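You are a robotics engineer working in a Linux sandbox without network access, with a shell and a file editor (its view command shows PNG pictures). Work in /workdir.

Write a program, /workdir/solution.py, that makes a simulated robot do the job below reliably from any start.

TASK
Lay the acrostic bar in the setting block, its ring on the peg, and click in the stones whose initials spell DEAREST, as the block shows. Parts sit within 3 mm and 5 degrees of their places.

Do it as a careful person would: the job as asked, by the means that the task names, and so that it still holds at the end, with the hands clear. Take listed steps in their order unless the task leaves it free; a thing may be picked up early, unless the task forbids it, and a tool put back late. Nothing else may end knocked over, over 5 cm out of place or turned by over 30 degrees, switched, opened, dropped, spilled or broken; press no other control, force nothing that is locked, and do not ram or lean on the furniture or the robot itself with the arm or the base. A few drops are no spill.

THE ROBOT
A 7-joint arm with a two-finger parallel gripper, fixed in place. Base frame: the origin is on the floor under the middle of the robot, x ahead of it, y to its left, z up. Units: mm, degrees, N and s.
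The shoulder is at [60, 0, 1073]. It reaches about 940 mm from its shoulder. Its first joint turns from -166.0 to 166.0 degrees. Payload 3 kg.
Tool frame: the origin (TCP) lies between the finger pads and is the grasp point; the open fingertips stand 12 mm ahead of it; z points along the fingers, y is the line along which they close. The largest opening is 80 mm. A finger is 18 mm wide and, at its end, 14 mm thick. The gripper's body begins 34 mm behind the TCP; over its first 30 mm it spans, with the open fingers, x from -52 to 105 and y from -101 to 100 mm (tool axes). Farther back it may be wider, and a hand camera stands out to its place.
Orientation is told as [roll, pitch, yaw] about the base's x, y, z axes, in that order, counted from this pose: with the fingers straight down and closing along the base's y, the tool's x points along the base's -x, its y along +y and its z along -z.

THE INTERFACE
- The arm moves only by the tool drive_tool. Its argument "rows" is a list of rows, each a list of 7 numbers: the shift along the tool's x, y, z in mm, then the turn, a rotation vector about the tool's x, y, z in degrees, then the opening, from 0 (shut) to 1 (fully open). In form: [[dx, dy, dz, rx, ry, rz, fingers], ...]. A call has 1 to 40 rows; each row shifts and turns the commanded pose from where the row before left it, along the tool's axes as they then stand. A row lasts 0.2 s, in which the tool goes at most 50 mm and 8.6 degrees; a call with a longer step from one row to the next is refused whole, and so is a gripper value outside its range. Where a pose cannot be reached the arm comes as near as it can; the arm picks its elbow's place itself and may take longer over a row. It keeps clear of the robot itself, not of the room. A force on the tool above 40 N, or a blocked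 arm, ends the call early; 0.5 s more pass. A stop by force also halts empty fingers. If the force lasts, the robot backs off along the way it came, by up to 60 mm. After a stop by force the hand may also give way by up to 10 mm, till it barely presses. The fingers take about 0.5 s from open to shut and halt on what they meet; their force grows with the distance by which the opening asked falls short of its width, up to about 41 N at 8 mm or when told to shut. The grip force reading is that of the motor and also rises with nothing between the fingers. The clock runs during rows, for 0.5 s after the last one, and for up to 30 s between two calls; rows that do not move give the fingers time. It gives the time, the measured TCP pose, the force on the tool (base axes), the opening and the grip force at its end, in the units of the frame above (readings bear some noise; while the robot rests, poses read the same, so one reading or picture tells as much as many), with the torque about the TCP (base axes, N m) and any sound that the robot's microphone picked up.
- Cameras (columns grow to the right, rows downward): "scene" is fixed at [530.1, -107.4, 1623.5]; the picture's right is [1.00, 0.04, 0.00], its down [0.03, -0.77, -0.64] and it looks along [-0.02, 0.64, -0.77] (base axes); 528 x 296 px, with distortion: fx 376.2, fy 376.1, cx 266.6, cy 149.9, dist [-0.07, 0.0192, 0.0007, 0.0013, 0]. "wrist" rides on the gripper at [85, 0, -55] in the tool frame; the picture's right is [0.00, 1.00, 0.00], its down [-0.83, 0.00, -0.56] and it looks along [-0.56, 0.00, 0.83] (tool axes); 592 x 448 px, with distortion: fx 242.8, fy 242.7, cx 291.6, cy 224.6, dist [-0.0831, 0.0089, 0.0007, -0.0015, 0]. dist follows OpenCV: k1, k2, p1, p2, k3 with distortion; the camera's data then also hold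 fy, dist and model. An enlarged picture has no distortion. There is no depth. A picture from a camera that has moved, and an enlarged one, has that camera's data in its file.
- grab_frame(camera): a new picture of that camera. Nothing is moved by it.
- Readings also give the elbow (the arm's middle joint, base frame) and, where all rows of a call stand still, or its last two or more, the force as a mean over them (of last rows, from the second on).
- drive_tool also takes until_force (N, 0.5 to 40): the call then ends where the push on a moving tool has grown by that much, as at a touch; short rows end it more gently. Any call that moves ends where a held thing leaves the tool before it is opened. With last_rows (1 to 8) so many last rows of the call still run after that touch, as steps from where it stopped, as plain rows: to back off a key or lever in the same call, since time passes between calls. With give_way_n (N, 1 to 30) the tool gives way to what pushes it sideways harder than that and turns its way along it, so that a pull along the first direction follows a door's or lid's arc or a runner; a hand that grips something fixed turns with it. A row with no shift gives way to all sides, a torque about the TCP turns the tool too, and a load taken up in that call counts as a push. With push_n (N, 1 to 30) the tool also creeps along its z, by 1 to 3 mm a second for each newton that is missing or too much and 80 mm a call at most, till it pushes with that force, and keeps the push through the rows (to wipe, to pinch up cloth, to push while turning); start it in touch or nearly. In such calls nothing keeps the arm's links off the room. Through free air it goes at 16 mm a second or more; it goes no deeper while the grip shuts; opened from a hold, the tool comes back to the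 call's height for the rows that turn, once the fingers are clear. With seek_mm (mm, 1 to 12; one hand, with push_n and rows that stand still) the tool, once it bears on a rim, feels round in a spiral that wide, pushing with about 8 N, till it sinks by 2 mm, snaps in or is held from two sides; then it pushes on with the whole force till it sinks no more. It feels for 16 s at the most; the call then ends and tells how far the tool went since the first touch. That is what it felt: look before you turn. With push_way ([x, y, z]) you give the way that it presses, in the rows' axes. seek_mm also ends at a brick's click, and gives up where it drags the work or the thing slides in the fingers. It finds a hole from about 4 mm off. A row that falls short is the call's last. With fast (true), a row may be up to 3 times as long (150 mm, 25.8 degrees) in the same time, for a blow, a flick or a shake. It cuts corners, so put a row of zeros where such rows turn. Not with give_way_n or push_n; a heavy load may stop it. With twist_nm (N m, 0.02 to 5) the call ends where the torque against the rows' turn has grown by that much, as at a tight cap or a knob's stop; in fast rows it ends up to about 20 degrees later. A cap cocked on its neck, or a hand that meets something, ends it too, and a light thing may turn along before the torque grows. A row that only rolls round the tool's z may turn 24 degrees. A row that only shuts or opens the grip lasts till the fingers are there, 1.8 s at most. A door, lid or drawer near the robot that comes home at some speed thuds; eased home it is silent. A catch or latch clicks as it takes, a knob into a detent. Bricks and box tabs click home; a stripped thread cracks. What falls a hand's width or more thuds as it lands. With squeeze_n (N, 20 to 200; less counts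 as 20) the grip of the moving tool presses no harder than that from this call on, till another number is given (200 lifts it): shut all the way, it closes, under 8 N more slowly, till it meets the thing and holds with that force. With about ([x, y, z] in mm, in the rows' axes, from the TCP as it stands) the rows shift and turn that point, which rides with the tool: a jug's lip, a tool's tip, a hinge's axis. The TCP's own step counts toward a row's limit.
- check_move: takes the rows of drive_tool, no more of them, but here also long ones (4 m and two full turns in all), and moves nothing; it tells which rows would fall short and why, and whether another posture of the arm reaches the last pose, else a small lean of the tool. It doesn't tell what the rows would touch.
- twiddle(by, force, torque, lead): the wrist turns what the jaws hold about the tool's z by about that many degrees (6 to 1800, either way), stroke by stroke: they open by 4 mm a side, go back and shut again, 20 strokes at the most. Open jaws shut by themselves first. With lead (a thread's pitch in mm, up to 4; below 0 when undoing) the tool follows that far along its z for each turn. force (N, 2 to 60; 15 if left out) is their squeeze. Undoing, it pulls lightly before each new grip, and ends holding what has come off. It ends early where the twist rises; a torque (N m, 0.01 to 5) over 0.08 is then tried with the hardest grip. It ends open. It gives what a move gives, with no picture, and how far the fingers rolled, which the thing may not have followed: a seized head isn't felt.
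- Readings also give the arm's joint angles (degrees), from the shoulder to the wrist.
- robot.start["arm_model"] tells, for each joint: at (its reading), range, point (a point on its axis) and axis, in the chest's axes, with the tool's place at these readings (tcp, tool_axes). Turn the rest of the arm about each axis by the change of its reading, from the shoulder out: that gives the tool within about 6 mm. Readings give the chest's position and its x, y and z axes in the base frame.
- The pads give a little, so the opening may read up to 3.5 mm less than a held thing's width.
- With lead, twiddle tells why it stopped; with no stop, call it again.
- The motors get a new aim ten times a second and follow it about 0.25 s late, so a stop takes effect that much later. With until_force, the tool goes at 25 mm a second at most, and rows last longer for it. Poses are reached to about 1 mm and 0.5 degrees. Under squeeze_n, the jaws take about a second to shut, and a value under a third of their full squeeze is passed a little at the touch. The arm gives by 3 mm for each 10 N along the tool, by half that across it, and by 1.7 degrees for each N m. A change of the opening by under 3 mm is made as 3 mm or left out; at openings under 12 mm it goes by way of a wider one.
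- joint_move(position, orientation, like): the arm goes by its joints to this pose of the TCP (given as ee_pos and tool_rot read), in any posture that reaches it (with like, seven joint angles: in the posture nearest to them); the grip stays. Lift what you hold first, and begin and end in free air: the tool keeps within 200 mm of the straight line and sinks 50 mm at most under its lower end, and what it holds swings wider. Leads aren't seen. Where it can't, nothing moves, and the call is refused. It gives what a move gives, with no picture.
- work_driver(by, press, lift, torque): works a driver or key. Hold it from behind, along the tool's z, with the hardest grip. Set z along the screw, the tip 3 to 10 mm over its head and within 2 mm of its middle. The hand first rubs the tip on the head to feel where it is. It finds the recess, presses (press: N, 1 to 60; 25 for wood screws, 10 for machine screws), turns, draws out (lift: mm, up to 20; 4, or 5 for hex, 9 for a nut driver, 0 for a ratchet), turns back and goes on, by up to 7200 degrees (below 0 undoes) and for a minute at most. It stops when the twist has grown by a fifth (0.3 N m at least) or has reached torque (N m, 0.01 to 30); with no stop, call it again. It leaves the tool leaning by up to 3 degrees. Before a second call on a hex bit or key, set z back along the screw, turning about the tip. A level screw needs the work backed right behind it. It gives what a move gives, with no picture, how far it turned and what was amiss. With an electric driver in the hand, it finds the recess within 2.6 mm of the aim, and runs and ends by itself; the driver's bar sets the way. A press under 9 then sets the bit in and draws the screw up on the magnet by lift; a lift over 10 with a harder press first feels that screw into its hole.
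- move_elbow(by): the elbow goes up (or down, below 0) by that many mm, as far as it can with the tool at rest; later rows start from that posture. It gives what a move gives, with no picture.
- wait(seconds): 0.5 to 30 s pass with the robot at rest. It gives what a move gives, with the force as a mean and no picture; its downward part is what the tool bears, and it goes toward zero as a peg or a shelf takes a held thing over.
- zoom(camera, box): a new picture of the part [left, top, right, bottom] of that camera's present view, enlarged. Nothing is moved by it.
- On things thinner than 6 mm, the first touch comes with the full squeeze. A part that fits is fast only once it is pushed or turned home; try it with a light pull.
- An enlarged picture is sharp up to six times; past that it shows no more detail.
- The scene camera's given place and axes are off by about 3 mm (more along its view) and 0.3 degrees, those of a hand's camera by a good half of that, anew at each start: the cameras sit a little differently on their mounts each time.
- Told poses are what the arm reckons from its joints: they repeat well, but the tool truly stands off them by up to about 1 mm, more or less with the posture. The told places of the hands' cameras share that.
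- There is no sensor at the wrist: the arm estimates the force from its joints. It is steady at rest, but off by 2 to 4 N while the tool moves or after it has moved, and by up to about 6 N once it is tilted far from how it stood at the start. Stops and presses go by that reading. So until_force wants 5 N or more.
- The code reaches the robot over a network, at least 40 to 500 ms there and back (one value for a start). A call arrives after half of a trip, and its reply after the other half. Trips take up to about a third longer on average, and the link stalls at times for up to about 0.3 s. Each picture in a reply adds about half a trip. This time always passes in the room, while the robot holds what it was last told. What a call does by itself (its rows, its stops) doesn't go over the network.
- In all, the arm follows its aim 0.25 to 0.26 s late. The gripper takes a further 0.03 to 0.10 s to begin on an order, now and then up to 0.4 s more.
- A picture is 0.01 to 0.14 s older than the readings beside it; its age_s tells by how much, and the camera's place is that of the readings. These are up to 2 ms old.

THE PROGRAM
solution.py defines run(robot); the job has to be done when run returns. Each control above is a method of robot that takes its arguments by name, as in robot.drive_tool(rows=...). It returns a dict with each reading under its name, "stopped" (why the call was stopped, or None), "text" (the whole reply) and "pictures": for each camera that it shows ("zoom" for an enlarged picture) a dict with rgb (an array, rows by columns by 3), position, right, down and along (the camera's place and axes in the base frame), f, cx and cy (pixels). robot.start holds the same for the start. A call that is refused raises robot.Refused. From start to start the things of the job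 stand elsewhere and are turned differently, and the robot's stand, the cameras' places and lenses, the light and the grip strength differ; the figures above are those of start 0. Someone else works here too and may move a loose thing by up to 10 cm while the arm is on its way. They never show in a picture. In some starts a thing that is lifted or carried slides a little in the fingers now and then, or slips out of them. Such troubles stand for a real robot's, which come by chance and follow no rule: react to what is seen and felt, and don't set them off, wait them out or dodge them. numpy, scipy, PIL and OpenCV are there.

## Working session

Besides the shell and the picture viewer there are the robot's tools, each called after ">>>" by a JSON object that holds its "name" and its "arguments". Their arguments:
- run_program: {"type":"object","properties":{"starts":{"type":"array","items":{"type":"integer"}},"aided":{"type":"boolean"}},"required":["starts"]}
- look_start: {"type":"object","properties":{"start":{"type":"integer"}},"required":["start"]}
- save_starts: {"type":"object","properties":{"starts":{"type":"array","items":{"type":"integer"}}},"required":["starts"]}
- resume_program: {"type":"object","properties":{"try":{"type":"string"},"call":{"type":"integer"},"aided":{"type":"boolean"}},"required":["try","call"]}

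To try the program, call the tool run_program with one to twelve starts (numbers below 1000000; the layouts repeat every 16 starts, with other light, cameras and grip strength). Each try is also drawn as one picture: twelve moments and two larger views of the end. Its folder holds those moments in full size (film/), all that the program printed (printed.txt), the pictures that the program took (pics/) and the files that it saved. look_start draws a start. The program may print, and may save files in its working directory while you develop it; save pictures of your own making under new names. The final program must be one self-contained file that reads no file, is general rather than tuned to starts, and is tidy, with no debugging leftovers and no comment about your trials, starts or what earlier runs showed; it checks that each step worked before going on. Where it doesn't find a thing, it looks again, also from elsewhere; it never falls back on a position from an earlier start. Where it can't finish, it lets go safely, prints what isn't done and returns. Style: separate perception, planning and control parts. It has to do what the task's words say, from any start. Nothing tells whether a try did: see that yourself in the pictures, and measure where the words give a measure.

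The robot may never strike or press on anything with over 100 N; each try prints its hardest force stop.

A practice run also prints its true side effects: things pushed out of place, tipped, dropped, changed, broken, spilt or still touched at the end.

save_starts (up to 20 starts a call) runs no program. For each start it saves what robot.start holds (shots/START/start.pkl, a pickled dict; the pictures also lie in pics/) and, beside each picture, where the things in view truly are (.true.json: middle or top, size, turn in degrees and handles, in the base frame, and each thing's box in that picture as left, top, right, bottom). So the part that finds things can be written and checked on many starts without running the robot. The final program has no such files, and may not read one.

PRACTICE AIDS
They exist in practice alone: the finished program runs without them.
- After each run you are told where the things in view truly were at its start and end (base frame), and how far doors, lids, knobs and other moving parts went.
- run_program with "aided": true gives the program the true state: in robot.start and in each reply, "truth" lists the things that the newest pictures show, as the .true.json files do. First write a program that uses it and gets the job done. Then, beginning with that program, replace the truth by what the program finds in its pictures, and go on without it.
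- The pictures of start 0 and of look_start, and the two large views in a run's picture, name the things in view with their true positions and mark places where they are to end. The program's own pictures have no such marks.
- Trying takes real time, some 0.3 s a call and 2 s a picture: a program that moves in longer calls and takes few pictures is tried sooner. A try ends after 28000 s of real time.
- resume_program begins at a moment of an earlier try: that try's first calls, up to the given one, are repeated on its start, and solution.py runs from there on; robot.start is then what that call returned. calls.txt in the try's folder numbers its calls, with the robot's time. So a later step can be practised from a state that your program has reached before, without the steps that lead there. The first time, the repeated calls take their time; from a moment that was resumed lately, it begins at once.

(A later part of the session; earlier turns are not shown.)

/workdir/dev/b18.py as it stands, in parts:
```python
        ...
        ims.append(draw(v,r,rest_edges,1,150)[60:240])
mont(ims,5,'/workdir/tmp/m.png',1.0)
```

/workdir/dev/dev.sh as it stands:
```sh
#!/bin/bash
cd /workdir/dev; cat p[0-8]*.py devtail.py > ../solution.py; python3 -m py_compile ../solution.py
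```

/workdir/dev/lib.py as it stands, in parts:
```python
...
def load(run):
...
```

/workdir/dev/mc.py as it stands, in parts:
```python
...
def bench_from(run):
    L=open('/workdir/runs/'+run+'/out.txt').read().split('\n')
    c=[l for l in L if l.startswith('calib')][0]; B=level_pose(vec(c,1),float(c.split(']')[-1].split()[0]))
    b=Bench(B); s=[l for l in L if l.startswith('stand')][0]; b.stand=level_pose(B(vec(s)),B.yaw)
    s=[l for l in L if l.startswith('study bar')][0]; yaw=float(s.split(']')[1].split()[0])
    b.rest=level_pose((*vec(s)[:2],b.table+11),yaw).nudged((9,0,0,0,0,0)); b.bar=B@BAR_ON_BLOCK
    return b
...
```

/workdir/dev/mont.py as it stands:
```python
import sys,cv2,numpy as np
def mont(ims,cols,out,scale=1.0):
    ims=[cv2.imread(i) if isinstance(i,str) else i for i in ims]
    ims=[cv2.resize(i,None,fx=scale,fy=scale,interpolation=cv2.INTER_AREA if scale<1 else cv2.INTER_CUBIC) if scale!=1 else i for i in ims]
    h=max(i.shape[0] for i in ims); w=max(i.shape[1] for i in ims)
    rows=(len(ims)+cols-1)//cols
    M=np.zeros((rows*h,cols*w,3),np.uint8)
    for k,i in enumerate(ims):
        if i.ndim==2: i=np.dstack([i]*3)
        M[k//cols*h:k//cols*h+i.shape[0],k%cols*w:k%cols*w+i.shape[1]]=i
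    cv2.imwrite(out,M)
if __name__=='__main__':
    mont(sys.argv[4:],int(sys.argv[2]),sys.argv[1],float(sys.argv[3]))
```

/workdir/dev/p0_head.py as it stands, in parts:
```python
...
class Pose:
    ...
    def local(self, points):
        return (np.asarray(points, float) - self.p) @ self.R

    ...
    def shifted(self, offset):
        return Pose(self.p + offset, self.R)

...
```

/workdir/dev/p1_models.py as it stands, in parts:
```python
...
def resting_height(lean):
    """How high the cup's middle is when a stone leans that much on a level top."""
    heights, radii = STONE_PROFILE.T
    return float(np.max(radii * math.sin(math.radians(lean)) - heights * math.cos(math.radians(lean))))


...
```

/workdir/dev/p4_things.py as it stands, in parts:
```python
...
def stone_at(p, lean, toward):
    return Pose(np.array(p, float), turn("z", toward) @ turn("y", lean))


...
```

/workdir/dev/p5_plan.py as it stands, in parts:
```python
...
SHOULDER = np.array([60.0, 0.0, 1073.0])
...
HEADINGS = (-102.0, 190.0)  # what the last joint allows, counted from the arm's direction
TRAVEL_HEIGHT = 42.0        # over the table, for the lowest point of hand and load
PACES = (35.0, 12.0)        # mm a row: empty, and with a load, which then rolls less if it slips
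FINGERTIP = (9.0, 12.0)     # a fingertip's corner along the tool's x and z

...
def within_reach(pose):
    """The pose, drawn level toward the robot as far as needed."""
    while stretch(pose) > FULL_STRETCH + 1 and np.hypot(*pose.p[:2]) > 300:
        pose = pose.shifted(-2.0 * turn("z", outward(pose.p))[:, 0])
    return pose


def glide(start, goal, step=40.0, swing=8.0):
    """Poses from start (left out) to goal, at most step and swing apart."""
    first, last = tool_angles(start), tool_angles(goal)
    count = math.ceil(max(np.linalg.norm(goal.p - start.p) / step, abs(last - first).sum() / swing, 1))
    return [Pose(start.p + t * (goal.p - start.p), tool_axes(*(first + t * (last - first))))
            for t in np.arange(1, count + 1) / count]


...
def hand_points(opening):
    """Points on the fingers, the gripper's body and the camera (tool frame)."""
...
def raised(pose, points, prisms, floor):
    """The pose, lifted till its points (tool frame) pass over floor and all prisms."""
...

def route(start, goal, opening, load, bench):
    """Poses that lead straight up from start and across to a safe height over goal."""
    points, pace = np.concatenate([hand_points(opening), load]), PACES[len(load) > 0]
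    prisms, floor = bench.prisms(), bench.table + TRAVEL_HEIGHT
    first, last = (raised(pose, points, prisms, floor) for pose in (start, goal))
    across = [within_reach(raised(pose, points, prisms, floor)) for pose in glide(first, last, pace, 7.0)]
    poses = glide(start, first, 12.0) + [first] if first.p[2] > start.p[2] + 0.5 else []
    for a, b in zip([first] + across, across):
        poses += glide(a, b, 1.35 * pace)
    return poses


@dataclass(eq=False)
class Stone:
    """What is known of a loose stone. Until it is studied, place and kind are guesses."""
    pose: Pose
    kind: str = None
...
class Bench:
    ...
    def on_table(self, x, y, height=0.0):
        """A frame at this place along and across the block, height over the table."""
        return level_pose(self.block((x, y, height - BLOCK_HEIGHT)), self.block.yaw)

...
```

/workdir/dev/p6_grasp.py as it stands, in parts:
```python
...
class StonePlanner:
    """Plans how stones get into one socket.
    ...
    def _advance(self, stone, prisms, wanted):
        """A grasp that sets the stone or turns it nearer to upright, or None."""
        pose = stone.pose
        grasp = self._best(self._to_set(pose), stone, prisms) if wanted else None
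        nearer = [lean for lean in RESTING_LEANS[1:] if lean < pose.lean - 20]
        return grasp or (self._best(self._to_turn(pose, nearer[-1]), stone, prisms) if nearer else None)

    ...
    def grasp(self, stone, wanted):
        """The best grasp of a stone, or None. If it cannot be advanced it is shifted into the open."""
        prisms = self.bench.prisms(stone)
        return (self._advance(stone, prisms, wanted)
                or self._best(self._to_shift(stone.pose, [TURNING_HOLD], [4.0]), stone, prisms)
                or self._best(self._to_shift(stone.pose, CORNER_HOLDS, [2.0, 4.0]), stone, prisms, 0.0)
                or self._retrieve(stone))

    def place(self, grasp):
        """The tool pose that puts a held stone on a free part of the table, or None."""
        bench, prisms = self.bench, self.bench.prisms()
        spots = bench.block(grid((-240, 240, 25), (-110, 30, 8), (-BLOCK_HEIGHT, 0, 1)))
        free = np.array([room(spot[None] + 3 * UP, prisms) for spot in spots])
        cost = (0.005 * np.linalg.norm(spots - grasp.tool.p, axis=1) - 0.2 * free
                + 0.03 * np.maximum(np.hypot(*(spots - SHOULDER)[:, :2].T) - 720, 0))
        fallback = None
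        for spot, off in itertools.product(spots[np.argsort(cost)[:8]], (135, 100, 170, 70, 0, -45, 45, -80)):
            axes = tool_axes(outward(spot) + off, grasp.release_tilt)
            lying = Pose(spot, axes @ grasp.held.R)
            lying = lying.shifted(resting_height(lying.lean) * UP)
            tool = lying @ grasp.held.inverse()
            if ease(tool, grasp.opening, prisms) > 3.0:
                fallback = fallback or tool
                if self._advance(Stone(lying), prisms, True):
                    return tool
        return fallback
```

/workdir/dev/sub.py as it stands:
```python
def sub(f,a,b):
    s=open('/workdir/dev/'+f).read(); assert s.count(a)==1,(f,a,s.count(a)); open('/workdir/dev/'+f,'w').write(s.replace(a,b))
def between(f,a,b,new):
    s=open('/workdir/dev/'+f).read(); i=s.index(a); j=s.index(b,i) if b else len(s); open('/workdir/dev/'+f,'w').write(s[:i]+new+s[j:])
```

>>> {"name": "run_program", "arguments": {"starts": [268,269,270,271,272,273,274,275,276,277,278,279]}}

```text
start 268: the program ran to its end; ended at 329 s after 186 calls; force stops 0; side effects: none; picture: runs/028_start268/film.png
truly, at the start (base frame, mm): acrostic bar middle [753.0, -154.0, 774.0], turned -88.0 degrees; sapphire stone middle [739.0, 112.0, 769.0], turned 48.0 degrees; emerald stone middle [789.0, -295.0, 769.0], turned 41.0 degrees; ruby stone middle [626.0, -149.0, 769.0], turned -178.0 degrees; topaz stone middle [819.0, 64.0, 769.0], turned -156.0 degrees; diamond stone middle [726.0, -340.0, 769.0], turned -123.0 degrees; emerald stone middle [776.0, 12.0, 769.0], turned 168.0 degrees; amethyst stone middle [651.0, -273.0, 769.0], turned -16.0 degrees; stone stand middle [683.0, -150.0, 765.0], turned -90.0 degrees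; coral stone middle [688.0, -222.0, 774.0], turned -90.0 degrees; jet stone middle [688.0, -42.0, 774.0], turned -90.0 degrees
truly, at the end (base frame, mm): acrostic bar middle [837.0, -146.0, 781.0], turned -90.0 degrees; sapphire stone middle [837.0, -202.0, 788.0], turned 33.0 degrees; emerald stone middle [837.0, -110.0, 788.0], turned 44.0 degrees; ruby stone middle [837.0, -156.0, 788.0], turned -172.0 degrees; topaz stone middle [837.0, -225.0, 788.0], turned -155.0 degrees; diamond stone middle [837.0, -87.0, 788.0], turned -105.0 degrees; emerald stone middle [837.0, -179.0, 788.0], turned 171.0 degrees; amethyst stone middle [837.0, -133.0, 788.0], turned 83.0 degrees; stone stand middle [683.0, -150.0, 765.0], turned -90.0 degrees; coral stone middle [688.0, -222.0, 774.0], turned -90.0 degrees; jet stone middle [688.0, -42.0, 774.0], turned -90.0 degrees
truly, parts that move: punch drawer slides from 0 (shut) to 135 (open) mm: 0 at the start, 0 to 0 on the way, 0 at the end; punch lever turns from -18 (shut) to 8 (open) degrees: -18 at the start, -18 to -18 on the way, -18 at the end; punch ram slides from -18 (shut) to 8 (open) mm: -17.6 at the start, -17.6 to -17.6 on the way, -17.6 at the end
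The bar is laid and spells DEAREST.

start 269: the program ran to its end; ended at 349 s after 193 calls; force stops 0; side effects: none; picture: runs/028_start269/film.png
truly, at the start (base frame, mm): acrostic bar middle [418.0, 587.0, 774.0], turned -44.0 degrees; sapphire stone middle [354.0, 490.0, 769.0], turned 77.0 degrees; emerald stone middle [610.0, 398.0, 769.0], turned -44.0 degrees; ruby stone middle [423.0, 420.0, 769.0], turned -70.0 degrees; topaz stone middle [337.0, 712.0, 769.0], turned 107.0 degrees; diamond stone middle [262.0, 651.0, 769.0], turned 65.0 degrees; emerald stone middle [677.0, 429.0, 769.0], turned 78.0 degrees; amethyst stone middle [611.0, 458.0, 769.0], turned -147.0 degrees; stone stand middle [412.0, 483.0, 765.0], turned -45.0 degrees; jet stone middle [339.0, 563.0, 774.0], turned -45.0 degrees; coral stone middle [467.0, 436.0, 774.0], turned -45.0 degrees; bar rest middle [424.0, 581.0, 765.0], turned -44.0 degrees
truly, at the end (base frame, mm): acrostic bar middle [518.0, 595.0, 781.0], turned -45.0 degrees; sapphire stone middle [558.0, 556.0, 788.0], turned 10.0 degrees; emerald stone middle [541.0, 572.0, 788.0], turned -51.0 degrees; ruby stone middle [525.0, 589.0, 788.0], turned -137.0 degrees; topaz stone middle [574.0, 540.0, 788.0], turned 70.0 degrees; diamond stone middle [476.0, 637.0, 788.0], turned 44.0 degrees; emerald stone middle [492.0, 621.0, 788.0], turned 80.0 degrees; amethyst stone middle [509.0, 605.0, 788.0], turned -154.0 degrees; stone stand middle [412.0, 483.0, 765.0], turned -45.0 degrees; jet stone middle [339.0, 563.0, 774.0], turned -45.0 degrees; coral stone middle [467.0, 436.0, 774.0], turned -45.0 degrees; bar rest middle [424.0, 581.0, 765.0], turned -44.0 degrees
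truly, parts that move: punch drawer slides from 0 (shut) to 135 (open) mm: 0 at the start, 0 to 0 on the way, 0 at the end; punch lever turns from -18 (shut) to 8 (open) degrees: -18 at the start, -18 to -18 on the way, -18 at the end; punch ram slides from -18 (shut) to 8 (open) mm: -17.6 at the start, -17.6 to -17.6 on the way, -17.6 at the end
The bar is laid and spells DEAREST.

start 270: the program ran to its end; ended at 316 s after 196 calls; force stops 0; side effects: none; picture: runs/028_start270/film.png
truly, at the start (base frame, mm): acrostic bar middle [482.0, 505.0, 774.0], turned -46.0 degrees; sapphire stone middle [603.0, 285.0, 769.0], turned 142.0 degrees; emerald stone middle [402.0, 428.0, 769.0], turned 141.0 degrees; ruby stone middle [676.0, 393.0, 769.0], turned 62.0 degrees; topaz stone middle [708.0, 315.0, 769.0], turned 68.0 degrees; diamond stone middle [702.0, 421.0, 769.0], turned 60.0 degrees; emerald stone middle [377.0, 607.0, 769.0], turned 135.0 degrees; amethyst stone middle [641.0, 328.0, 769.0], turned 18.0 degrees; coral stone middle [502.0, 400.0, 774.0], turned -45.0 degrees; stone stand middle [447.0, 448.0, 765.0], turned -45.0 degrees; bar rest middle [488.0, 499.0, 765.0], turned -46.0 degrees; jet stone middle [375.0, 528.0, 774.0], turned -45.0 degrees; setting block middle [548.0, 548.0, 773.0], turned -45.0 degrees
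truly, at the end (base frame, mm): acrostic bar middle [554.0, 560.0, 781.0], turned -45.0 degrees; sapphire stone middle [593.0, 521.0, 788.0], turned 145.0 degrees; emerald stone middle [528.0, 586.0, 788.0], turned 95.0 degrees; ruby stone middle [560.0, 553.0, 788.0], turned 65.0 degrees; topaz stone middle [609.0, 505.0, 788.0], turned 70.0 degrees; diamond stone middle [512.0, 602.0, 788.0], turned 33.0 degrees; emerald stone middle [577.0, 537.0, 788.0], turned 108.0 degrees; amethyst stone middle [544.0, 569.0, 788.0], turned 21.0 degrees; coral stone middle [502.0, 400.0, 774.0], turned -45.0 degrees; stone stand middle [447.0, 448.0, 765.0], turned -45.0 degrees; bar rest middle [488.0, 499.0, 765.0], turned -46.0 degrees; jet stone middle [375.0, 528.0, 774.0], turned -45.0 degrees; setting block middle [548.0, 548.0, 773.0], turned -45.0 degrees
truly, parts that move: punch drawer slides from 0 (shut) to 135 (open) mm: 0 at the start, 0 to 0 on the way, 0 at the end
The bar is laid and spells DEAREST.

start 271: the program ran to its end; ended at 392 s after 227 calls; force stops 0; side effects: none; picture: runs/028_start271/film.png
truly, at the start (base frame, mm): acrostic bar middle [497.0, 502.0, 774.0], turned -47.0 degrees; sapphire stone middle [562.0, 390.0, 768.0], turned -89.0 degrees; emerald stone middle [343.0, 637.0, 769.0], turned 171.0 degrees; ruby stone middle [367.0, 593.0, 769.0], turned -50.0 degrees; topaz stone middle [636.0, 401.0, 769.0], turned 66.0 degrees; diamond stone middle [287.0, 694.0, 769.0], turned -39.0 degrees; emerald stone middle [599.0, 312.0, 769.0], turned 159.0 degrees; amethyst stone middle [474.0, 352.0, 769.0], turned 45.0 degrees; jet stone middle [375.0, 528.0, 774.0], turned -45.0 degrees; stone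 stand middle [448.0, 448.0, 765.0], turned -45.0 degrees; coral stone middle [502.0, 400.0, 774.0], turned -45.0 degrees; bar rest middle [503.0, 496.0, 765.0], turned -47.0 degrees
truly, at the end (base frame, mm): acrostic bar middle [554.0, 560.0, 781.0], turned -45.0 degrees; sapphire stone middle [593.0, 521.0, 788.0], turned -61.0 degrees; emerald stone middle [577.0, 537.0, 788.0], turned 135.0 degrees; ruby stone middle [561.0, 553.0, 788.0], turned -98.0 degrees; topaz stone middle [609.0, 504.0, 788.0], turned 69.0 degrees; diamond stone middle [512.0, 602.0, 788.0], turned -67.0 degrees; emerald stone middle [528.0, 585.0, 788.0], turned 161.0 degrees; amethyst stone middle [544.0, 569.0, 788.0], turned 8.0 degrees; jet stone middle [375.0, 528.0, 774.0], turned -45.0 degrees; stone stand middle [448.0, 448.0, 765.0], turned -45.0 degrees; coral stone middle [502.0, 400.0, 774.0], turned -45.0 degrees; bar rest middle [504.0, 496.0, 765.0], turned -47.0 degrees
truly, parts that move: punch drawer slides from 0 (shut) to 135 (open) mm: 0 at the start, 0 to 0 on the way, 0 at the end; punch lever turns from -18 (shut) to 8 (open) degrees: -18 at the start, -18 to -18 on the way, -18 at the end; punch ram slides from -18 (shut) to 8 (open) mm: -17.6 at the start, -17.6 to -17.6 on the way, -17.6 at the end
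The bar is laid and spells DEAREST.

start 272: the program ran to its end; ended at 439 s after 219 calls; force stops 0; side effects: none; picture: runs/028_start272/film.png
truly, at the start (base frame, mm): acrostic bar middle [558.0, 490.0, 774.0], turned -44.0 degrees; sapphire stone middle [367.0, 632.0, 769.0], turned 108.0 degrees; emerald stone middle [483.0, 613.0, 769.0], turned 119.0 degrees; ruby stone middle [695.0, 380.0, 769.0], turned 138.0 degrees; topaz stone middle [406.0, 702.0, 769.0], turned 84.0 degrees; diamond stone middle [720.0, 296.0, 769.0], turned 155.0 degrees; emerald stone middle [759.0, 426.0, 769.0], turned 170.0 degrees; amethyst stone middle [782.0, 345.0, 769.0], turned 49.0 degrees
truly, at the end (base frame, mm): acrostic bar middle [625.0, 560.0, 781.0], turned -45.0 degrees; sapphire stone middle [664.0, 521.0, 788.0], turned 90.0 degrees; emerald stone middle [648.0, 537.0, 788.0], turned 101.0 degrees; ruby stone middle [631.0, 553.0, 788.0], turned 150.0 degrees; topaz stone middle [680.0, 504.0, 788.0], turned 65.0 degrees; diamond stone middle [582.0, 602.0, 788.0], turned -99.0 degrees; emerald stone middle [599.0, 585.0, 788.0], turned 152.0 degrees; amethyst stone middle [615.0, 569.0, 788.0], turned 53.0 degrees
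truly, parts that move: punch drawer slides from 0 (shut) to 135 (open) mm: 0 at the start, 0 to 0 on the way, 0 at the end
Setback: the stone is not where it was
The bar is laid and spells DEAREST.

start 273: the program ran to its end; ended at 713 s after 344 calls; force stops 0; side effects: stone amethyst on the floor; picture: runs/028_start273/film.png
truly, at the start (base frame, mm): acrostic bar middle [555.0, 511.0, 774.0], turned -46.0 degrees; sapphire stone middle [471.0, 443.0, 769.0], turned 79.0 degrees; emerald stone middle [673.0, 413.0, 769.0], turned 2.0 degrees; ruby stone middle [485.0, 709.0, 769.0], turned -152.0 degrees; topaz stone middle [756.0, 421.0, 769.0], turned -109.0 degrees; diamond stone middle [678.0, 278.0, 769.0], turned -109.0 degrees; emerald stone middle [699.0, 336.0, 769.0], turned -106.0 degrees; amethyst stone middle [552.0, 347.0, 769.0], turned -12.0 degrees; coral stone middle [573.0, 400.0, 774.0], turned -45.0 degrees; stone stand middle [518.0, 448.0, 765.0], turned -45.0 degrees; jet stone middle [445.0, 528.0, 774.0], turned -45.0 degrees; bar rest middle [562.0, 504.0, 765.0], turned -46.0 degrees; setting block middle [619.0, 548.0, 773.0], turned -45.0 degrees
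truly, at the end (base frame, mm): acrostic bar middle [625.0, 559.0, 781.0], turned -45.0 degrees; sapphire stone middle [664.0, 520.0, 788.0], turned 13.0 degrees; emerald stone middle [647.0, 536.0, 788.0], turned 12.0 degrees; ruby stone middle [631.0, 553.0, 788.0], turned 119.0 degrees; topaz stone middle [680.0, 504.0, 788.0], turned -137.0 degrees; diamond stone middle [582.0, 601.0, 788.0], turned -69.0 degrees; emerald stone middle [599.0, 585.0, 788.0], turned -93.0 degrees; coral stone middle [573.0, 400.0, 774.0], turned -45.0 degrees; stone stand middle [518.0, 448.0, 765.0], turned -45.0 degrees; jet stone middle [445.0, 528.0, 774.0], turned -45.0 degrees; bar rest middle [563.0, 505.0, 765.0], turned -46.0 degrees; setting block middle [619.0, 548.0, 773.0], turned -45.0 degrees
truly, parts that move: punch drawer slides from 0 (shut) to 135 (open) mm: 0 at the start, 0 to 0 on the way, 0 at the end; heat tool switch slides from 0 (shut) to 10 (open) mm: 0 at the start, 0 to 0 on the way, 0 at the end; punch ram slides from -18 (shut) to 8 (open) mm: -17.6 at the start, -17.6 to -17.6 on the way, -17.6 at the end
Setback: stopped in row 14: the held thing left the tool; the commanded pose is now the measured one
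Setback: no amethyst was found
Setback: stopped in row 10: the held thing left the tool; the commanded pose is now the measured one
Setback: stopped in row 5: the held thing left the tool; the commanded pose is now the measured one
Not done: the amethyst in socket 3 has not clicked in.

start 274: the program ran to its end; ended at 400 s after 234 calls; force stops 0; side effects: none; picture: runs/028_start274/film.png
truly, at the start (base frame, mm): acrostic bar middle [621.0, 433.0, 774.0], turned -51.0 degrees; sapphire stone middle [464.0, 605.0, 769.0], turned -29.0 degrees; emerald stone middle [521.0, 646.0, 769.0], turned -108.0 degrees; ruby stone middle [669.0, 238.0, 769.0], turned 141.0 degrees; topaz stone middle [494.0, 536.0, 769.0], turned -59.0 degrees; diamond stone middle [516.0, 598.0, 769.0], turned -70.0 degrees; emerald stone middle [762.0, 335.0, 769.0], turned -50.0 degrees; amethyst stone middle [723.0, 300.0, 769.0], turned -124.0 degrees; coral stone middle [608.0, 365.0, 774.0], turned -45.0 degrees; stone stand middle [554.0, 412.0, 765.0], turned -45.0 degrees; jet stone middle [481.0, 492.0, 774.0], turned -45.0 degrees; bar rest middle [627.0, 426.0, 765.0], turned -51.0 degrees; setting block middle [654.0, 513.0, 773.0], turned -45.0 degrees
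truly, at the end (base frame, mm): acrostic bar middle [660.0, 524.0, 781.0], turned -45.0 degrees; sapphire stone middle [699.0, 485.0, 788.0], turned 28.0 degrees; emerald stone middle [683.0, 501.0, 788.0], turned -121.0 degrees; ruby stone middle [667.0, 517.0, 788.0], turned 166.0 degrees; topaz stone middle [715.0, 468.0, 788.0], turned -89.0 degrees; diamond stone middle [618.0, 566.0, 788.0], turned -30.0 degrees; emerald stone middle [634.0, 550.0, 788.0], turned -38.0 degrees; amethyst stone middle [651.0, 534.0, 788.0], turned -102.0 degrees; coral stone middle [608.0, 365.0, 774.0], turned -45.0 degrees; stone stand middle [554.0, 412.0, 765.0], turned -45.0 degrees; jet stone middle [481.0, 492.0, 774.0], turned -45.0 degrees; bar rest middle [627.0, 426.0, 765.0], turned -51.0 degrees; setting block middle [654.0, 513.0, 773.0], turned -45.0 degrees
truly, parts that move: punch drawer slides from 0 (shut) to 135 (open) mm: 0 at the start, 0 to 0 on the way, 0 at the end; punch lever turns from -18 (shut) to 8 (open) degrees: -18 at the start, -18 to -18 on the way, -18 at the end
The bar is laid and spells DEAREST.

start 275: the program ran to its end; ended at 343 s after 186 calls; force stops 0; side effects: none; picture: runs/028_start275/film.png
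truly, at the start (base frame, mm): acrostic bar middle [631.0, 476.0, 774.0], turned -44.0 degrees; sapphire stone middle [451.0, 632.0, 769.0], turned 165.0 degrees; emerald stone middle [533.0, 634.0, 769.0], turned 24.0 degrees; ruby stone middle [543.0, 431.0, 769.0], turned -69.0 degrees; topaz stone middle [522.0, 582.0, 769.0], turned 177.0 degrees; diamond stone middle [419.0, 577.0, 769.0], turned -50.0 degrees; emerald stone middle [730.0, 402.0, 769.0], turned -170.0 degrees; amethyst stone middle [819.0, 329.0, 769.0], turned -169.0 degrees
truly, at the end (base frame, mm): acrostic bar middle [695.0, 560.0, 781.0], turned -45.0 degrees; sapphire stone middle [734.0, 521.0, 788.0], turned 154.0 degrees; emerald stone middle [718.0, 537.0, 788.0], turned 22.0 degrees; ruby stone middle [702.0, 553.0, 788.0], turned -91.0 degrees; topaz stone middle [751.0, 505.0, 788.0], turned 162.0 degrees; diamond stone middle [653.0, 602.0, 788.0], turned -41.0 degrees; emerald stone middle [669.0, 586.0, 788.0], turned -160.0 degrees; amethyst stone middle [686.0, 570.0, 788.0], turned -161.0 degrees
truly, parts that move: punch drawer slides from 0 (shut) to 135 (open) mm: 0 at the start, 0 to 0 on the way, 0 at the end
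The bar is laid and spells DEAREST.

start 276: the program ran to its end; ended at 352 s after 191 calls; force stops 0; side effects: none; picture: runs/028_start276/film.png
truly, at the start (base frame, mm): acrostic bar middle [377.0, 536.0, 774.0], turned -44.0 degrees; sapphire stone middle [282.0, 647.0, 769.0], turned 17.0 degrees; emerald stone middle [475.0, 424.0, 769.0], turned -69.0 degrees; ruby stone middle [521.0, 412.0, 769.0], turned 52.0 degrees; topaz stone middle [495.0, 298.0, 769.0], turned 20.0 degrees; diamond stone middle [241.0, 691.0, 769.0], turned 71.0 degrees; emerald stone middle [581.0, 355.0, 769.0], turned 73.0 degrees; amethyst stone middle [534.0, 333.0, 769.0], turned -168.0 degrees; coral stone middle [431.0, 400.0, 774.0], turned -45.0 degrees
truly, at the end (base frame, mm): acrostic bar middle [483.0, 560.0, 781.0], turned -45.0 degrees; sapphire stone middle [522.0, 521.0, 788.0], turned -20.0 degrees; emerald stone middle [506.0, 537.0, 788.0], turned -85.0 degrees; ruby stone middle [490.0, 553.0, 788.0], turned 45.0 degrees; topaz stone middle [539.0, 504.0, 788.0], turned 23.0 degrees; diamond stone middle [441.0, 602.0, 788.0], turned 40.0 degrees; emerald stone middle [457.0, 585.0, 788.0], turned 76.0 degrees; amethyst stone middle [473.0, 569.0, 788.0], turned -175.0 degrees; coral stone middle [431.0, 400.0, 774.0], turned -45.0 degrees
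truly, parts that move: punch drawer slides from 0 (shut) to 135 (open) mm: 0 at the start, 0 to 0 on the way, 0 at the end; punch lever turns from -18 (shut) to 8 (open) degrees: -18 at the start, -18 to -18 on the way, -18 at the end; punch ram slides from -18 (shut) to 8 (open) mm: -17.6 at the start, -17.6 to -17.6 on the way, -17.6 at the end
The bar is laid and spells DEAREST.

start 277: the program ran to its end; ended at 446 s after 241 calls; force stops 0; side effects: none; picture: runs/028_start277/film.png
truly, at the start (base frame, mm): acrostic bar middle [540.0, 388.0, 774.0], turned -44.0 degrees; sapphire stone middle [453.0, 496.0, 769.0], turned -42.0 degrees; emerald stone middle [711.0, 324.0, 769.0], turned -110.0 degrees; ruby stone middle [728.0, 250.0, 769.0], turned 146.0 degrees; topaz stone middle [389.0, 561.0, 769.0], turned 6.0 degrees; diamond stone middle [303.0, 544.0, 769.0], turned -79.0 degrees; emerald stone middle [683.0, 169.0, 769.0], turned -6.0 degrees; amethyst stone middle [614.0, 273.0, 769.0], turned 37.0 degrees; jet stone middle [410.0, 421.0, 774.0], turned -45.0 degrees; stone stand middle [483.0, 342.0, 765.0], turned -45.0 degrees; bar rest middle [547.0, 381.0, 765.0], turned -44.0 degrees; coral stone middle [537.0, 294.0, 774.0], turned -45.0 degrees; setting block middle [583.0, 442.0, 773.0], turned -45.0 degrees; ochre-inked charm middle [682.0, 536.0, 764.0], turned -7.0 degrees
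truly, at the end (base frame, mm): acrostic bar middle [589.0, 453.0, 781.0], turned -45.0 degrees; sapphire stone middle [628.0, 414.0, 788.0], turned -65.0 degrees; emerald stone middle [612.0, 431.0, 788.0], turned -113.0 degrees; ruby stone middle [596.0, 447.0, 788.0], turned 157.0 degrees; topaz stone middle [645.0, 398.0, 788.0], turned -29.0 degrees; diamond stone middle [547.0, 496.0, 788.0], turned -109.0 degrees; emerald stone middle [563.0, 479.0, 788.0], turned 7.0 degrees; amethyst stone middle [580.0, 463.0, 788.0], turned -177.0 degrees; jet stone middle [410.0, 421.0, 774.0], turned -45.0 degrees; stone stand middle [483.0, 342.0, 765.0], turned -45.0 degrees; bar rest middle [546.0, 380.0, 765.0], turned -44.0 degrees; coral stone middle [537.0, 294.0, 774.0], turned -45.0 degrees; setting block middle [583.0, 442.0, 773.0], turned -45.0 degrees; ochre-inked charm middle [682.0, 536.0, 764.0], turned -7.0 degrees
truly, parts that move: punch drawer slides from 0 (shut) to 135 (open) mm: 0 at the start, 0 to 0 on the way, 0 at the end; punch lever turns from -18 (shut) to 8 (open) degrees: -18 at the start, -18 to -18 on the way, -18 at the end; punch ram slides from -18 (shut) to 8 (open) mm: -17.6 at the start, -17.6 to -17.6 on the way, -17.6 at the end
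Setback: the stone is not where it was
The bar is laid and spells DEAREST.

start 278: the program ran to its end; ended at 366 s after 196 calls; force stops 0; side effects: none; picture: runs/028_start278/film.png
truly, at the start (base frame, mm): acrostic bar middle [603.0, 434.0, 774.0], turned -43.0 degrees; sapphire stone middle [562.0, 570.0, 769.0], turned 104.0 degrees; emerald stone middle [606.0, 321.0, 768.0], turned 7.0 degrees; ruby stone middle [526.0, 533.0, 769.0], turned -48.0 degrees; topaz stone middle [561.0, 655.0, 769.0], turned -166.0 degrees; diamond stone middle [834.0, 314.0, 769.0], turned 129.0 degrees; emerald stone middle [706.0, 360.0, 769.0], turned -103.0 degrees; amethyst stone middle [749.0, 230.0, 769.0], turned 20.0 degrees; coral stone middle [643.0, 330.0, 774.0], turned -45.0 degrees; stone stand middle [589.0, 377.0, 765.0], turned -45.0 degrees; jet stone middle [516.0, 457.0, 774.0], turned -45.0 degrees; bar rest middle [610.0, 428.0, 765.0], turned -43.0 degrees
truly, at the end (base frame, mm): acrostic bar middle [696.0, 489.0, 781.0], turned -45.0 degrees; sapphire stone middle [735.0, 450.0, 788.0], turned 95.0 degrees; emerald stone middle [670.0, 515.0, 788.0], turned 118.0 degrees; ruby stone middle [702.0, 482.0, 788.0], turned -52.0 degrees; topaz stone middle [751.0, 434.0, 788.0], turned 152.0 degrees; diamond stone middle [653.0, 531.0, 788.0], turned 102.0 degrees; emerald stone middle [718.0, 466.0, 788.0], turned -70.0 degrees; amethyst stone middle [686.0, 499.0, 788.0], turned 45.0 degrees; coral stone middle [643.0, 330.0, 774.0], turned -45.0 degrees; stone stand middle [589.0, 377.0, 765.0], turned -45.0 degrees; jet stone middle [516.0, 457.0, 774.0], turned -45.0 degrees; bar rest middle [610.0,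 428.0, 765.0], turned -43.0 degrees
truly, parts that move: punch drawer slides from 0 (shut) to 135 (open) mm: 0 at the start, 0 to 0 on the way, 0 at the end; punch lever turns from -18 (shut) to 8 (open) degrees: -18 at the start, -18 to -18 on the way, -18 at the end; punch ram slides from -18 (shut) to 8 (open) mm: -17.6 at the start, -17.6 to -17.6 on the way, -17.6 at the end
The bar is laid and spells DEAREST.

start 279: the program ran to its end; ended at 451 s after 222 calls; force stops 0; side effects: none; picture: runs/028_start279/film.png
truly, at the start (base frame, mm): acrostic bar middle [570.0, 573.0, 774.0], turned -47.0 degrees; sapphire stone middle [391.0, 733.0, 769.0], turned 19.0 degrees; emerald stone middle [696.0, 450.0, 769.0], turned -50.0 degrees; topaz stone middle [721.0, 370.0, 769.0], turned 21.0 degrees; diamond stone middle [425.0, 553.0, 769.0], turned 58.0 degrees; emerald stone middle [721.0, 516.0, 769.0], turned -60.0 degrees; amethyst stone middle [520.0, 751.0, 769.0], turned -47.0 degrees; coral stone middle [579.0, 476.0, 774.0], turned -44.0 degrees; stone stand middle [524.0, 522.0, 765.0], turned -44.0 degrees
truly, at the end (base frame, mm): acrostic bar middle [625.0, 630.0, 781.0], turned -45.0 degrees; sapphire stone middle [664.0, 591.0, 788.0], turned -3.0 degrees; emerald stone middle [598.0, 656.0, 788.0], turned -40.0 degrees; ruby stone middle [631.0, 624.0, 788.0], turned 162.0 degrees; topaz stone middle [680.0, 575.0, 788.0], turned 40.0 degrees; diamond stone middle [582.0, 672.0, 788.0], turned 2.0 degrees; emerald stone middle [647.0, 608.0, 788.0], turned -89.0 degrees; amethyst stone middle [615.0, 640.0, 788.0], turned -95.0 degrees; coral stone middle [579.0, 476.0, 774.0], turned -44.0 degrees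; stone stand middle [524.0, 522.0, 765.0], turned -44.0 degrees
truly, parts that move: punch drawer slides from 0 (shut) to 135 (open) mm: 0 at the start, 0 to 0 on the way, 0 at the end; punch lever turns from -18 (shut) to 8 (open) degrees: -18 at the start, -18 to -18 on the way, -18 at the end; punch ram slides from -18 (shut) to 8 (open) mm: -17.6 at the start, -17.6 to -17.6 on the way, -17.6 at the end
The bar is laid and spells DEAREST.
```

```bash
cd /workdir/runs/028_start273; ls; ls film | head -20; grep -n -i "left" calls.txt | head; sed -n '1,3p' calls.txt; ls pics | wc -l; ls pics | sed -n '60,100p'
```

```text
calls.txt
film
film.png
pics
printed.txt
solution.py
00_0s.png
01_23s.png
02_62s.png
03_88s.png
04_117s.png
05_166s.png
06_217s.png
07_301s.png
08_372s.png
09_473s.png
10_657s.png
11_713s.png
1 0.3 s grab_frame
2 1.0 s grab_frame
3 1.9 s zoom
290
085_zoom.png
087_zoom.json
087_zoom.png
089_zoom.json
089_zoom.png
092_zoom.json
092_zoom.png
101_zoom.json
101_zoom.png
108_zoom.json
108_zoom.png
110_zoom.json
110_zoom.png
113_zoom.json
113_zoom.png
121_zoom.json
121_zoom.png
123_zoom.json
123_zoom.png
126_zoom.json
126_zoom.png
128_zoom.json
128_zoom.png
130_zoom.json
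130_zoom.png
132_zoom.json
132_zoom.png
135_zoom.json
135_zoom.png
137_zoom.json
137_zoom.png
138_zoom.json
138_zoom.png
139_zoom.json
139_zoom.png
140_zoom.json
140_zoom.png
141_zoom.json
141_zoom.png
142_zoom.json
142_zoom.png
```

View /workdir/runs/028_start273/film.png

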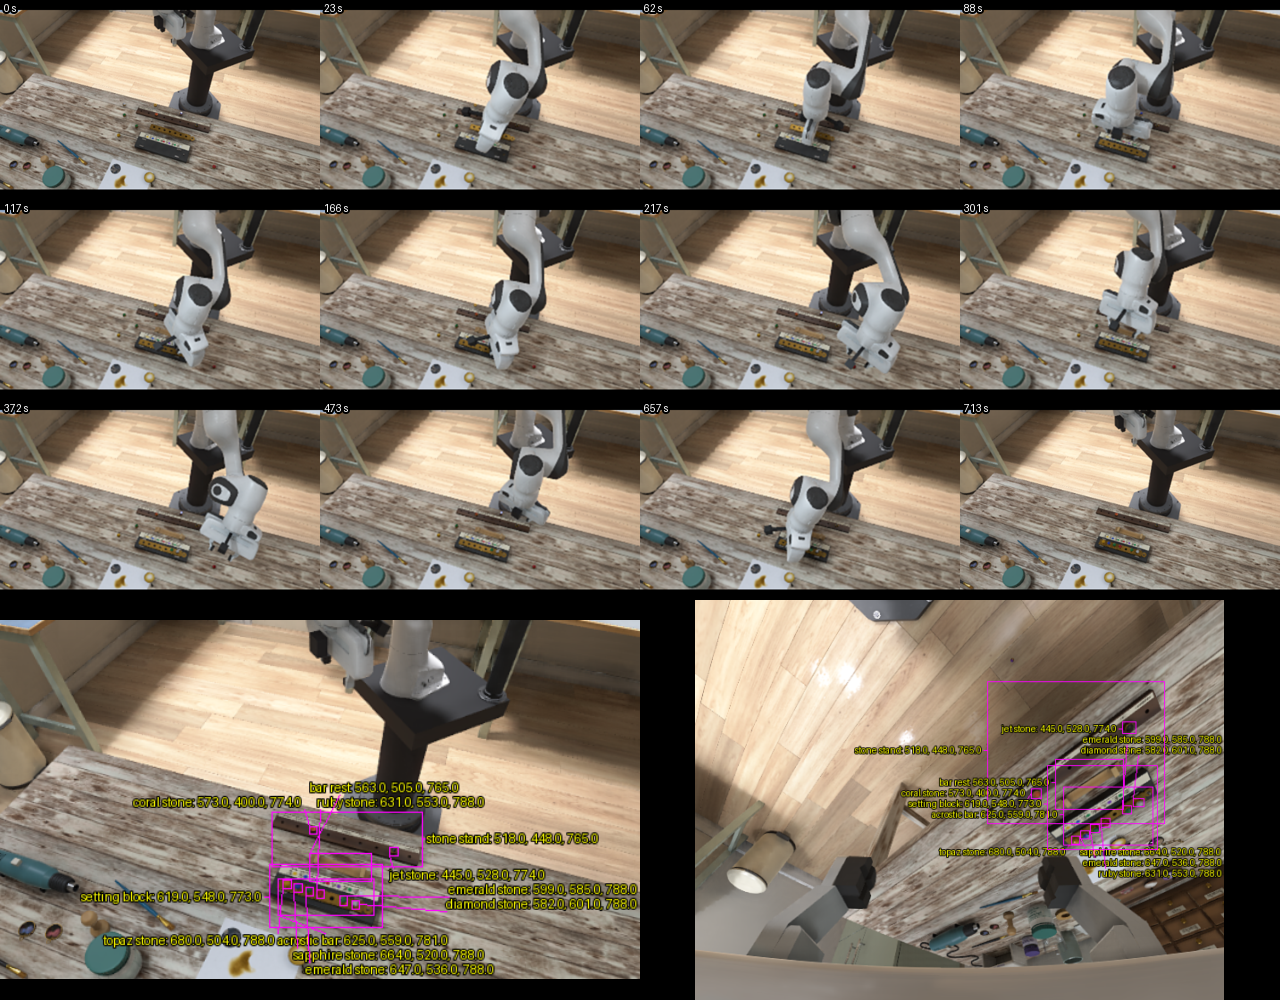

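```bash
cd /workdir/dev; sed -n '84,136p' ../runs/028_start273/calls.txt | tr '\n' ';'; python3 - <<'E'
from lib import *
import json
ims=[]
for n in (87,89,92,101,108,110,113,121,123,126,128,130,132,135,137):
    im=cv2.imread(f'/workdir/runs/028_start273/pics/{n:03d}_zoom.png'); j=json.load(open(f'/workdir/runs/028_start273/pics/{n:03d}_zoom.json'))
    cv2.putText(im,f"{n} {np.round(j['position']).tolist()}",(5,25),0,0.8,(255,255,255),2); ims.append(im)
mont(ims,5,'/workdir/tmp/m.png',0.55)
E
```

```text
84 169.8 s drive_tool;85 170.2 s zoom;86 173.3 s drive_tool;87 173.8 s zoom;88 178.0 s drive_tool;89 178.4 s zoom;90 181.0 s drive_tool;91 182.6 s drive_tool;92 184.7 s drive_tool;93 186.4 s drive_tool;94 190.1 s drive_tool;95 192.0 s drive_tool;96 192.4 s zoom;97 197.2 s drive_tool;98 197.7 s zoom;99 203.1 s drive_tool;100 203.6 s zoom;101 206.0 s drive_tool;102 206.4 s zoom;103 209.7 s drive_tool;104 210.3 s zoom;105 213.0 s drive_tool;106 213.5 s zoom;107 216.8 s drive_tool;108 217.3 s zoom;109 220.6 s drive_tool;110 221.0 s zoom;111 222.7 s zoom;112 224.3 s zoom;113 225.9 s zoom;114 227.6 s zoom;115 229.2 s zoom;116 233.2 s drive_tool;117 233.7 s zoom;118 234.4 s zoom;119 236.9 s drive_tool;120 237.3 s zoom;121 238.0 s zoom;122 240.6 s drive_tool;123 241.1 s zoom;124 241.8 s zoom;125 244.4 s drive_tool;126 244.9 s zoom;127 245.6 s zoom;128 248.6 s drive_tool;129 249.0 s zoom;130 251.7 s drive_tool;131 252.2 s zoom;132 255.0 s drive_tool;133 255.5 s zoom;134 262.8 s drive_tool;135 263.2 s zoom;136 266.3 s drive_tool;
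```

View /workdir/tmp/m.png

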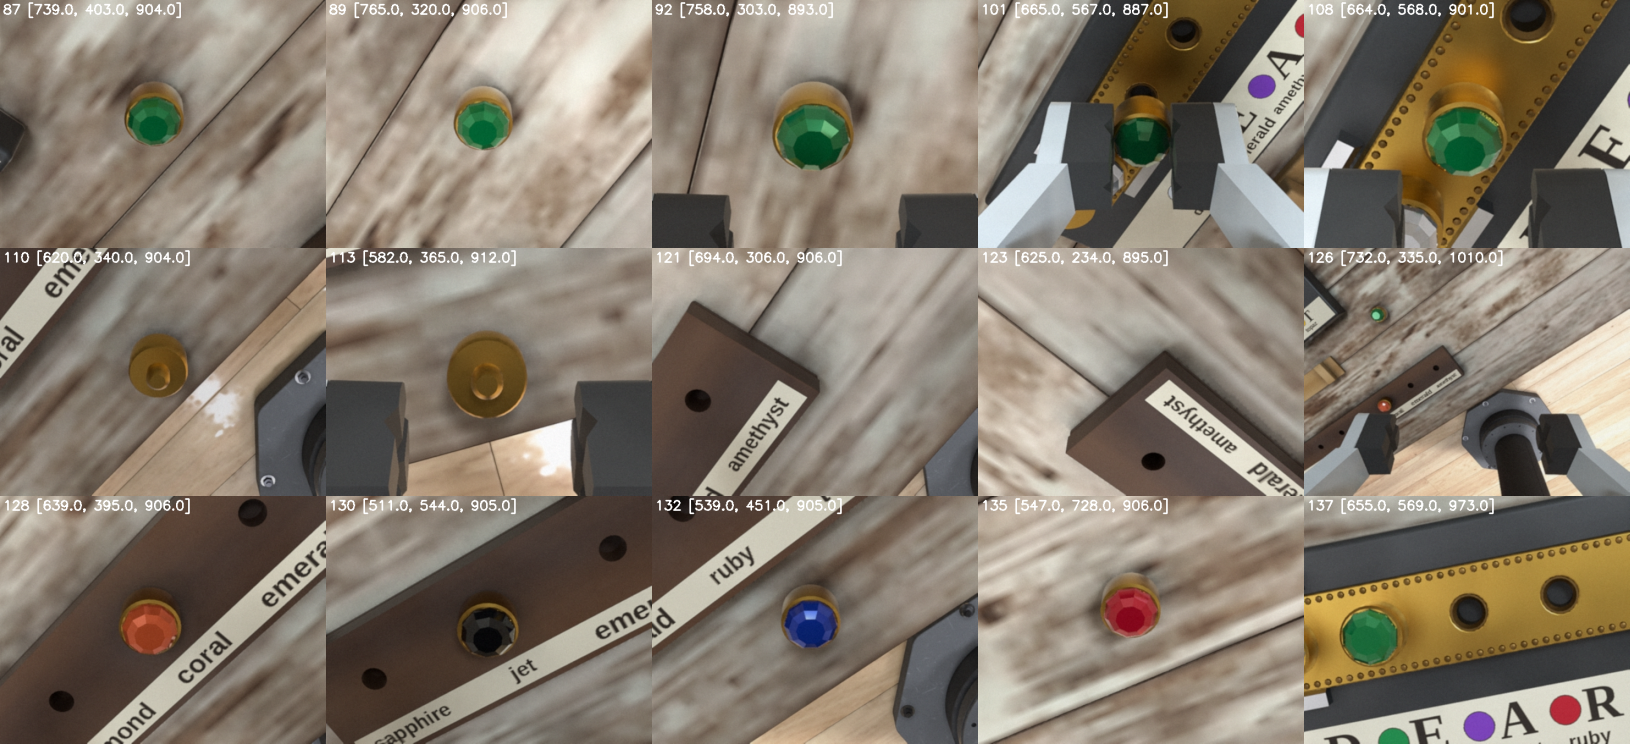

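```bash
cd /workdir/dev; python3 - <<'E'
from sub import *
sub('p5_plan.py','''TRAVEL_HEIGHT = 42.0        # over the table, for the lowest point of hand and load
PACES = (35.0, 12.0)        # mm a row: empty, and with a load, which then rolls less if it slips
''','''TRAVEL_EMPTY = (42.0, 35.0)     # height of the lowest point over the table, and mm a row
TRAVEL_LOADED = (32.0, 12.0)
FRONT_LINE = -80.0          # loads are kept behind this, away from the table's edge (block's y)
''')
between('p5_plan.py','def route','@dataclass(eq=False)','''def route(start, goal, opening, load, bench):
    """Poses that lead straight up from start and across to a safe height over goal."""
    height, pace = TRAVEL_LOADED if len(load) else TRAVEL_EMPTY
    points, prisms, floor = np.concatenate([hand_points(opening), load]), bench.prisms(), bench.table + height
    first, last = (raised(pose, points, prisms, floor) for pose in (start, goal))
    inward = FRONT_LINE - bench.block.local(first.p)[1]
    stops = [first, first.shifted(inward * bench.block.R[:, 1]), last] if len(load) and inward > 0 else [first, last]
    across = [within_reach(raised(pose, points, prisms, floor))
              for a, b in zip(stops, stops[1:]) for pose in glide(a, b, pace, 7.0)]
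    poses = glide(start, first, 12.0) + [first] if first.p[2] > start.p[2] + 0.5 else []
    for a, b in zip([first] + across, across):
        poses += glide(a, b, 1.35 * pace)
    return poses


''')
sub('p6_grasp.py','(-110, 30, 8)','(FRONT_LINE, 40, 7)')
E
sed -n 1,16p p5_plan.py
cat > b21.py <<'E'
from mc import *
seen=set(); rng=np.random.default_rng(0)
for f in sorted(glob.glob('../runs/026_*/out.txt'))+sorted(glob.glob('../runs/023_*/out.txt')):
    run=f.split('/')[-2]; k=int(run.split('start')[1])%16
    if k in seen: continue
    seen.add(k); b=bench_from(run)
    sv=[l for l in open(f) if l.startswith('survey')][0]
    S=[Stone(b.on_table(*xy,9),kk,False) for kk,xy in ast.literal_eval(sv[7:sv.index(')]')+2])]
    pl=StonePlanner(b,0); out=[]
    for i,s in enumerate(S):
        if abs(b.block.local(s.pose.p)[1]+118)<15 and abs(b.block.local(s.pose.p)[0])<164: continue
        if rng.random()<0.5: continue
        lean=rng.choice([180,132,90]); st=Stone(stone_at((*s.pose.p[:2],b.table+resting_height(lean)),lean,rng.uniform(0,360)),'ruby',True)
        b.stones=S[:i]+[st]+S[i+1:]; g=pl.grasp(st,True)
        if g is None: out.append('nograsp'); continue
        b.stones.remove(st); t=pl.place(g)
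        if t is None: out.append('NOPLACE'); continue
        ly=t@g.held
        out.append((*np.round(b.block.local(ly.p)[:2]).astype(int).tolist(),int(pl._advance(Stone(ly),b.prisms(),True) is not None)))
    print(k,out)
E
python3 b21.py
```

```text
# ======================================================================
# Planning: reach, room for the hand, routes
# ======================================================================

SHOULDER = np.array([60.0, 0.0, 1073.0])
FULL_STRETCH = 714.5        # the wrist is kept this near to the shoulder
HEADINGS = (-102.0, 190.0)  # what the last joint allows, counted from the arm's direction
TRAVEL_EMPTY = (42.0, 35.0)     # height of the lowest point over the table, and mm a row
TRAVEL_LOADED = (32.0, 12.0)
FRONT_LINE = -80.0          # loads are kept behind this, away from the table's edge (block's y)
FINGERTIP = (9.0, 12.0)     # a fingertip's corner along the tool's x and z

# The table's back and back corners, where other things stand, as (left, right, front, height) in
# the block's frame.
SURROUNDINGS = ((-2000, 2000, 340, 120),
0 [(-220, -80, 1), (-220, -40, 1), (-200, -60, 1), (160, -40, 1), (240, -80, 1)]
1 [(-220, -80, 1), (-220, -80, 1)]
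2 [(-120, -60, 1), (-220, -60, 1), (-80, -60, 1)]
3 [(-240, -20, 0), (-220, -80, 1), (-120, -60, 1), (-200, -40, 1), (200, -80, 1), (-240, 0, 0), (180, -60, 1)]
4 [(-160, 0, 1), (240, -40, 1)]
5 [(-220, -40, 1), (160, -40, 1), (160, 20, 1), (240, -20, 1)]
6 [(-220, -80, 1), (-240, -60, 1), (-220, -80, 1), (220, -80, 1), (-220, -80, 1)]
7 [(-220, -80, 1), (-100, -60, 1), (180, -40, 1), (120, -60, 1), 'NOPLACE']
8 [(240, -80, 1), (240, -80, 1), (240, -80, 1), (240, -60, 1)]
9 [(-160, -40, 1), (220, -40, 1), (240, -80, 1)]
10 [(-160, -40, 1), (-220, -80, 1), (180, -20, 1), (180, -20, 1)]
11 [(-220, -60, 1), (-220, -80, 1), (220, -80, 1), (-220, -80, 1)]
12 [(-240, -80, 1), (-200, -80, 1), (240, -80, 1)]
13 [(-220, -80, 1), (-180, -60, 1), 'nograsp', (60, -60, 1), (160, 0, 1)]
14 [(-240, -80, 1), (220, -60, 1), (120, -60, 1), (160, -60, 1)]
15 [(-160, -20, 1), (-160, 0, 1), (-220, -40, 1), (240, -60, 1)]
```

```bash
cd /workdir/dev; python3 - <<'E'
from sub import *
between('p5_plan.py','SHOULDER = np','# The table\'s back','''SHOULDER = np.array([60.0, 0.0, 1073.0])
FULL_STRETCH = 714.5            # the wrist is kept this near to the shoulder
HEADINGS = (-102.0, 190.0)      # what the last joint allows, counted from the arm's direction
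FINGERTIP = (9.0, 12.0)         # a fingertip's corner along the tool's x and z
TRAVEL_EMPTY = (42.0, 35.0)     # height of the lowest point over the table, and mm a row
TRAVEL_LOADED = (32.0, 12.0)
FRONT_LINE = -80.0              # loads are kept behind this, away from the table's edge (block's y)

''')
sub('p6_grasp.py','''        cost = (0.005 * np.linalg.norm(spots - grasp.tool.p, axis=1) - 0.2 * free
''','''        cost = (0.005 * np.linalg.norm(spots - grasp.tool.p, axis=1) - 0.2 * free - 0.01 * bench.block.local(spots)[:, 1]
''')
sub('p6_grasp.py','np.argsort(cost)[:8]','np.argsort(cost)[:30]')
E
time python3 b21.py; tail -22 p6_grasp.py
```

```text
0 [(-220, -80, 1), (-220, -40, 1), (-200, 0, 1), (160, -40, 1), (240, -80, 1)]
1 [(-200, -60, 1), (240, -20, 1)]
2 [(-120, -60, 1), (-220, -60, 1), (-80, -60, 1)]
3 [(-100, -60, 1), (-220, -80, 1), (-120, -60, 1), (-200, -40, 1), (200, -80, 1), (-240, 0, 0), (180, -60, 1)]
4 [(-160, 0, 1), (220, 40, 1)]
5 [(-200, 40, 1), (160, -40, 1), (160, 20, 1), (240, -20, 1)]
6 [(-240, -60, 1), (-240, -60, 1), (-240, -60, 1), (220, -80, 1), (160, -40, 1)]
7 [(-220, -80, 1), (-100, -60, 1), (180, -40, 1), (120, -60, 1), (-180, -60, 1)]
8 [(-120, -60, 1), (-120, -60, 1), (240, -80, 1), (240, -60, 1)]
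9 [(-160, -40, 1), (220, -40, 1), (240, -80, 1)]
10 [(-160, -40, 1), (160, 40, 1), (180, 20, 1), (200, 20, 1)]
11 [(-220, -60, 1), (-220, -80, 1), (220, -80, 1), (120, -60, 1)]
12 [(-240, -60, 1), (-160, 40, 1), (240, -80, 1)]
13 [(-220, -80, 1), (-180, -60, 1), 'nograsp', (60, -60, 1), (160, 0, 1)]
14 [(-240, -60, 1), (220, -60, 1), (120, -60, 1), (160, -60, 1)]
15 [(-160, -20, 1), (-160, 0, 1), (-220, -40, 1), (240, -20, 1)]
                or self._best(self._to_shift(stone.pose, [TURNING_HOLD], [4.0]), stone, prisms)
                or self._best(self._to_shift(stone.pose, CORNER_HOLDS, [2.0, 4.0]), stone, prisms, 0.0)
                or self._retrieve(stone))

    def place(self, grasp):
        """The tool pose that puts a held stone on a free part of the table, or None."""
        bench, prisms = self.bench, self.bench.prisms()
        spots = bench.block(grid((-240, 240, 25), (FRONT_LINE, 40, 7), (-BLOCK_HEIGHT, 0, 1)))
        free = np.array([room(spot[None] + 3 * UP, prisms) for spot in spots])
        cost = (0.005 * np.linalg.norm(spots - grasp.tool.p, axis=1) - 0.2 * free - 0.01 * bench.block.local(spots)[:, 1]
                + 0.03 * np.maximum(np.hypot(*(spots - SHOULDER)[:, :2].T) - 720, 0))
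        fallback = None
        for spot, off in itertools.product(spots[np.argsort(cost)[:30]], (135, 100, 170, 70, 0, -45, 45, -80)):
            axes = tool_axes(outward(spot) + off, grasp.release_tilt)
            lying = Pose(spot, axes @ grasp.held.R)
            lying = lying.shifted(resting_height(lying.lean) * UP)
            tool = lying @ grasp.held.inverse()
            if ease(tool, grasp.opening, prisms) > 3.0:
                fallback = fallback or tool
                if self._advance(Stone(lying), prisms, True):
                    return tool
        return fallback
real	0m25.302s
user	0m25.354s
sys	0m0.087s
```

```bash
cd /workdir/dev; python3 - <<'E'
from sub import *
between('p6_grasp.py','        cost = (0.005','        fallback = None','''        cost = (0.005 * np.linalg.norm(spots - grasp.tool.p, axis=1) - 0.01 * bench.block.local(spots)[:, 1]
                + 0.03 * np.maximum(np.hypot(*(spots - SHOULDER)[:, :2].T) - 720, 0) - 0.2 * free)
''')
E
./dev.sh
```

```text
(no output)
```

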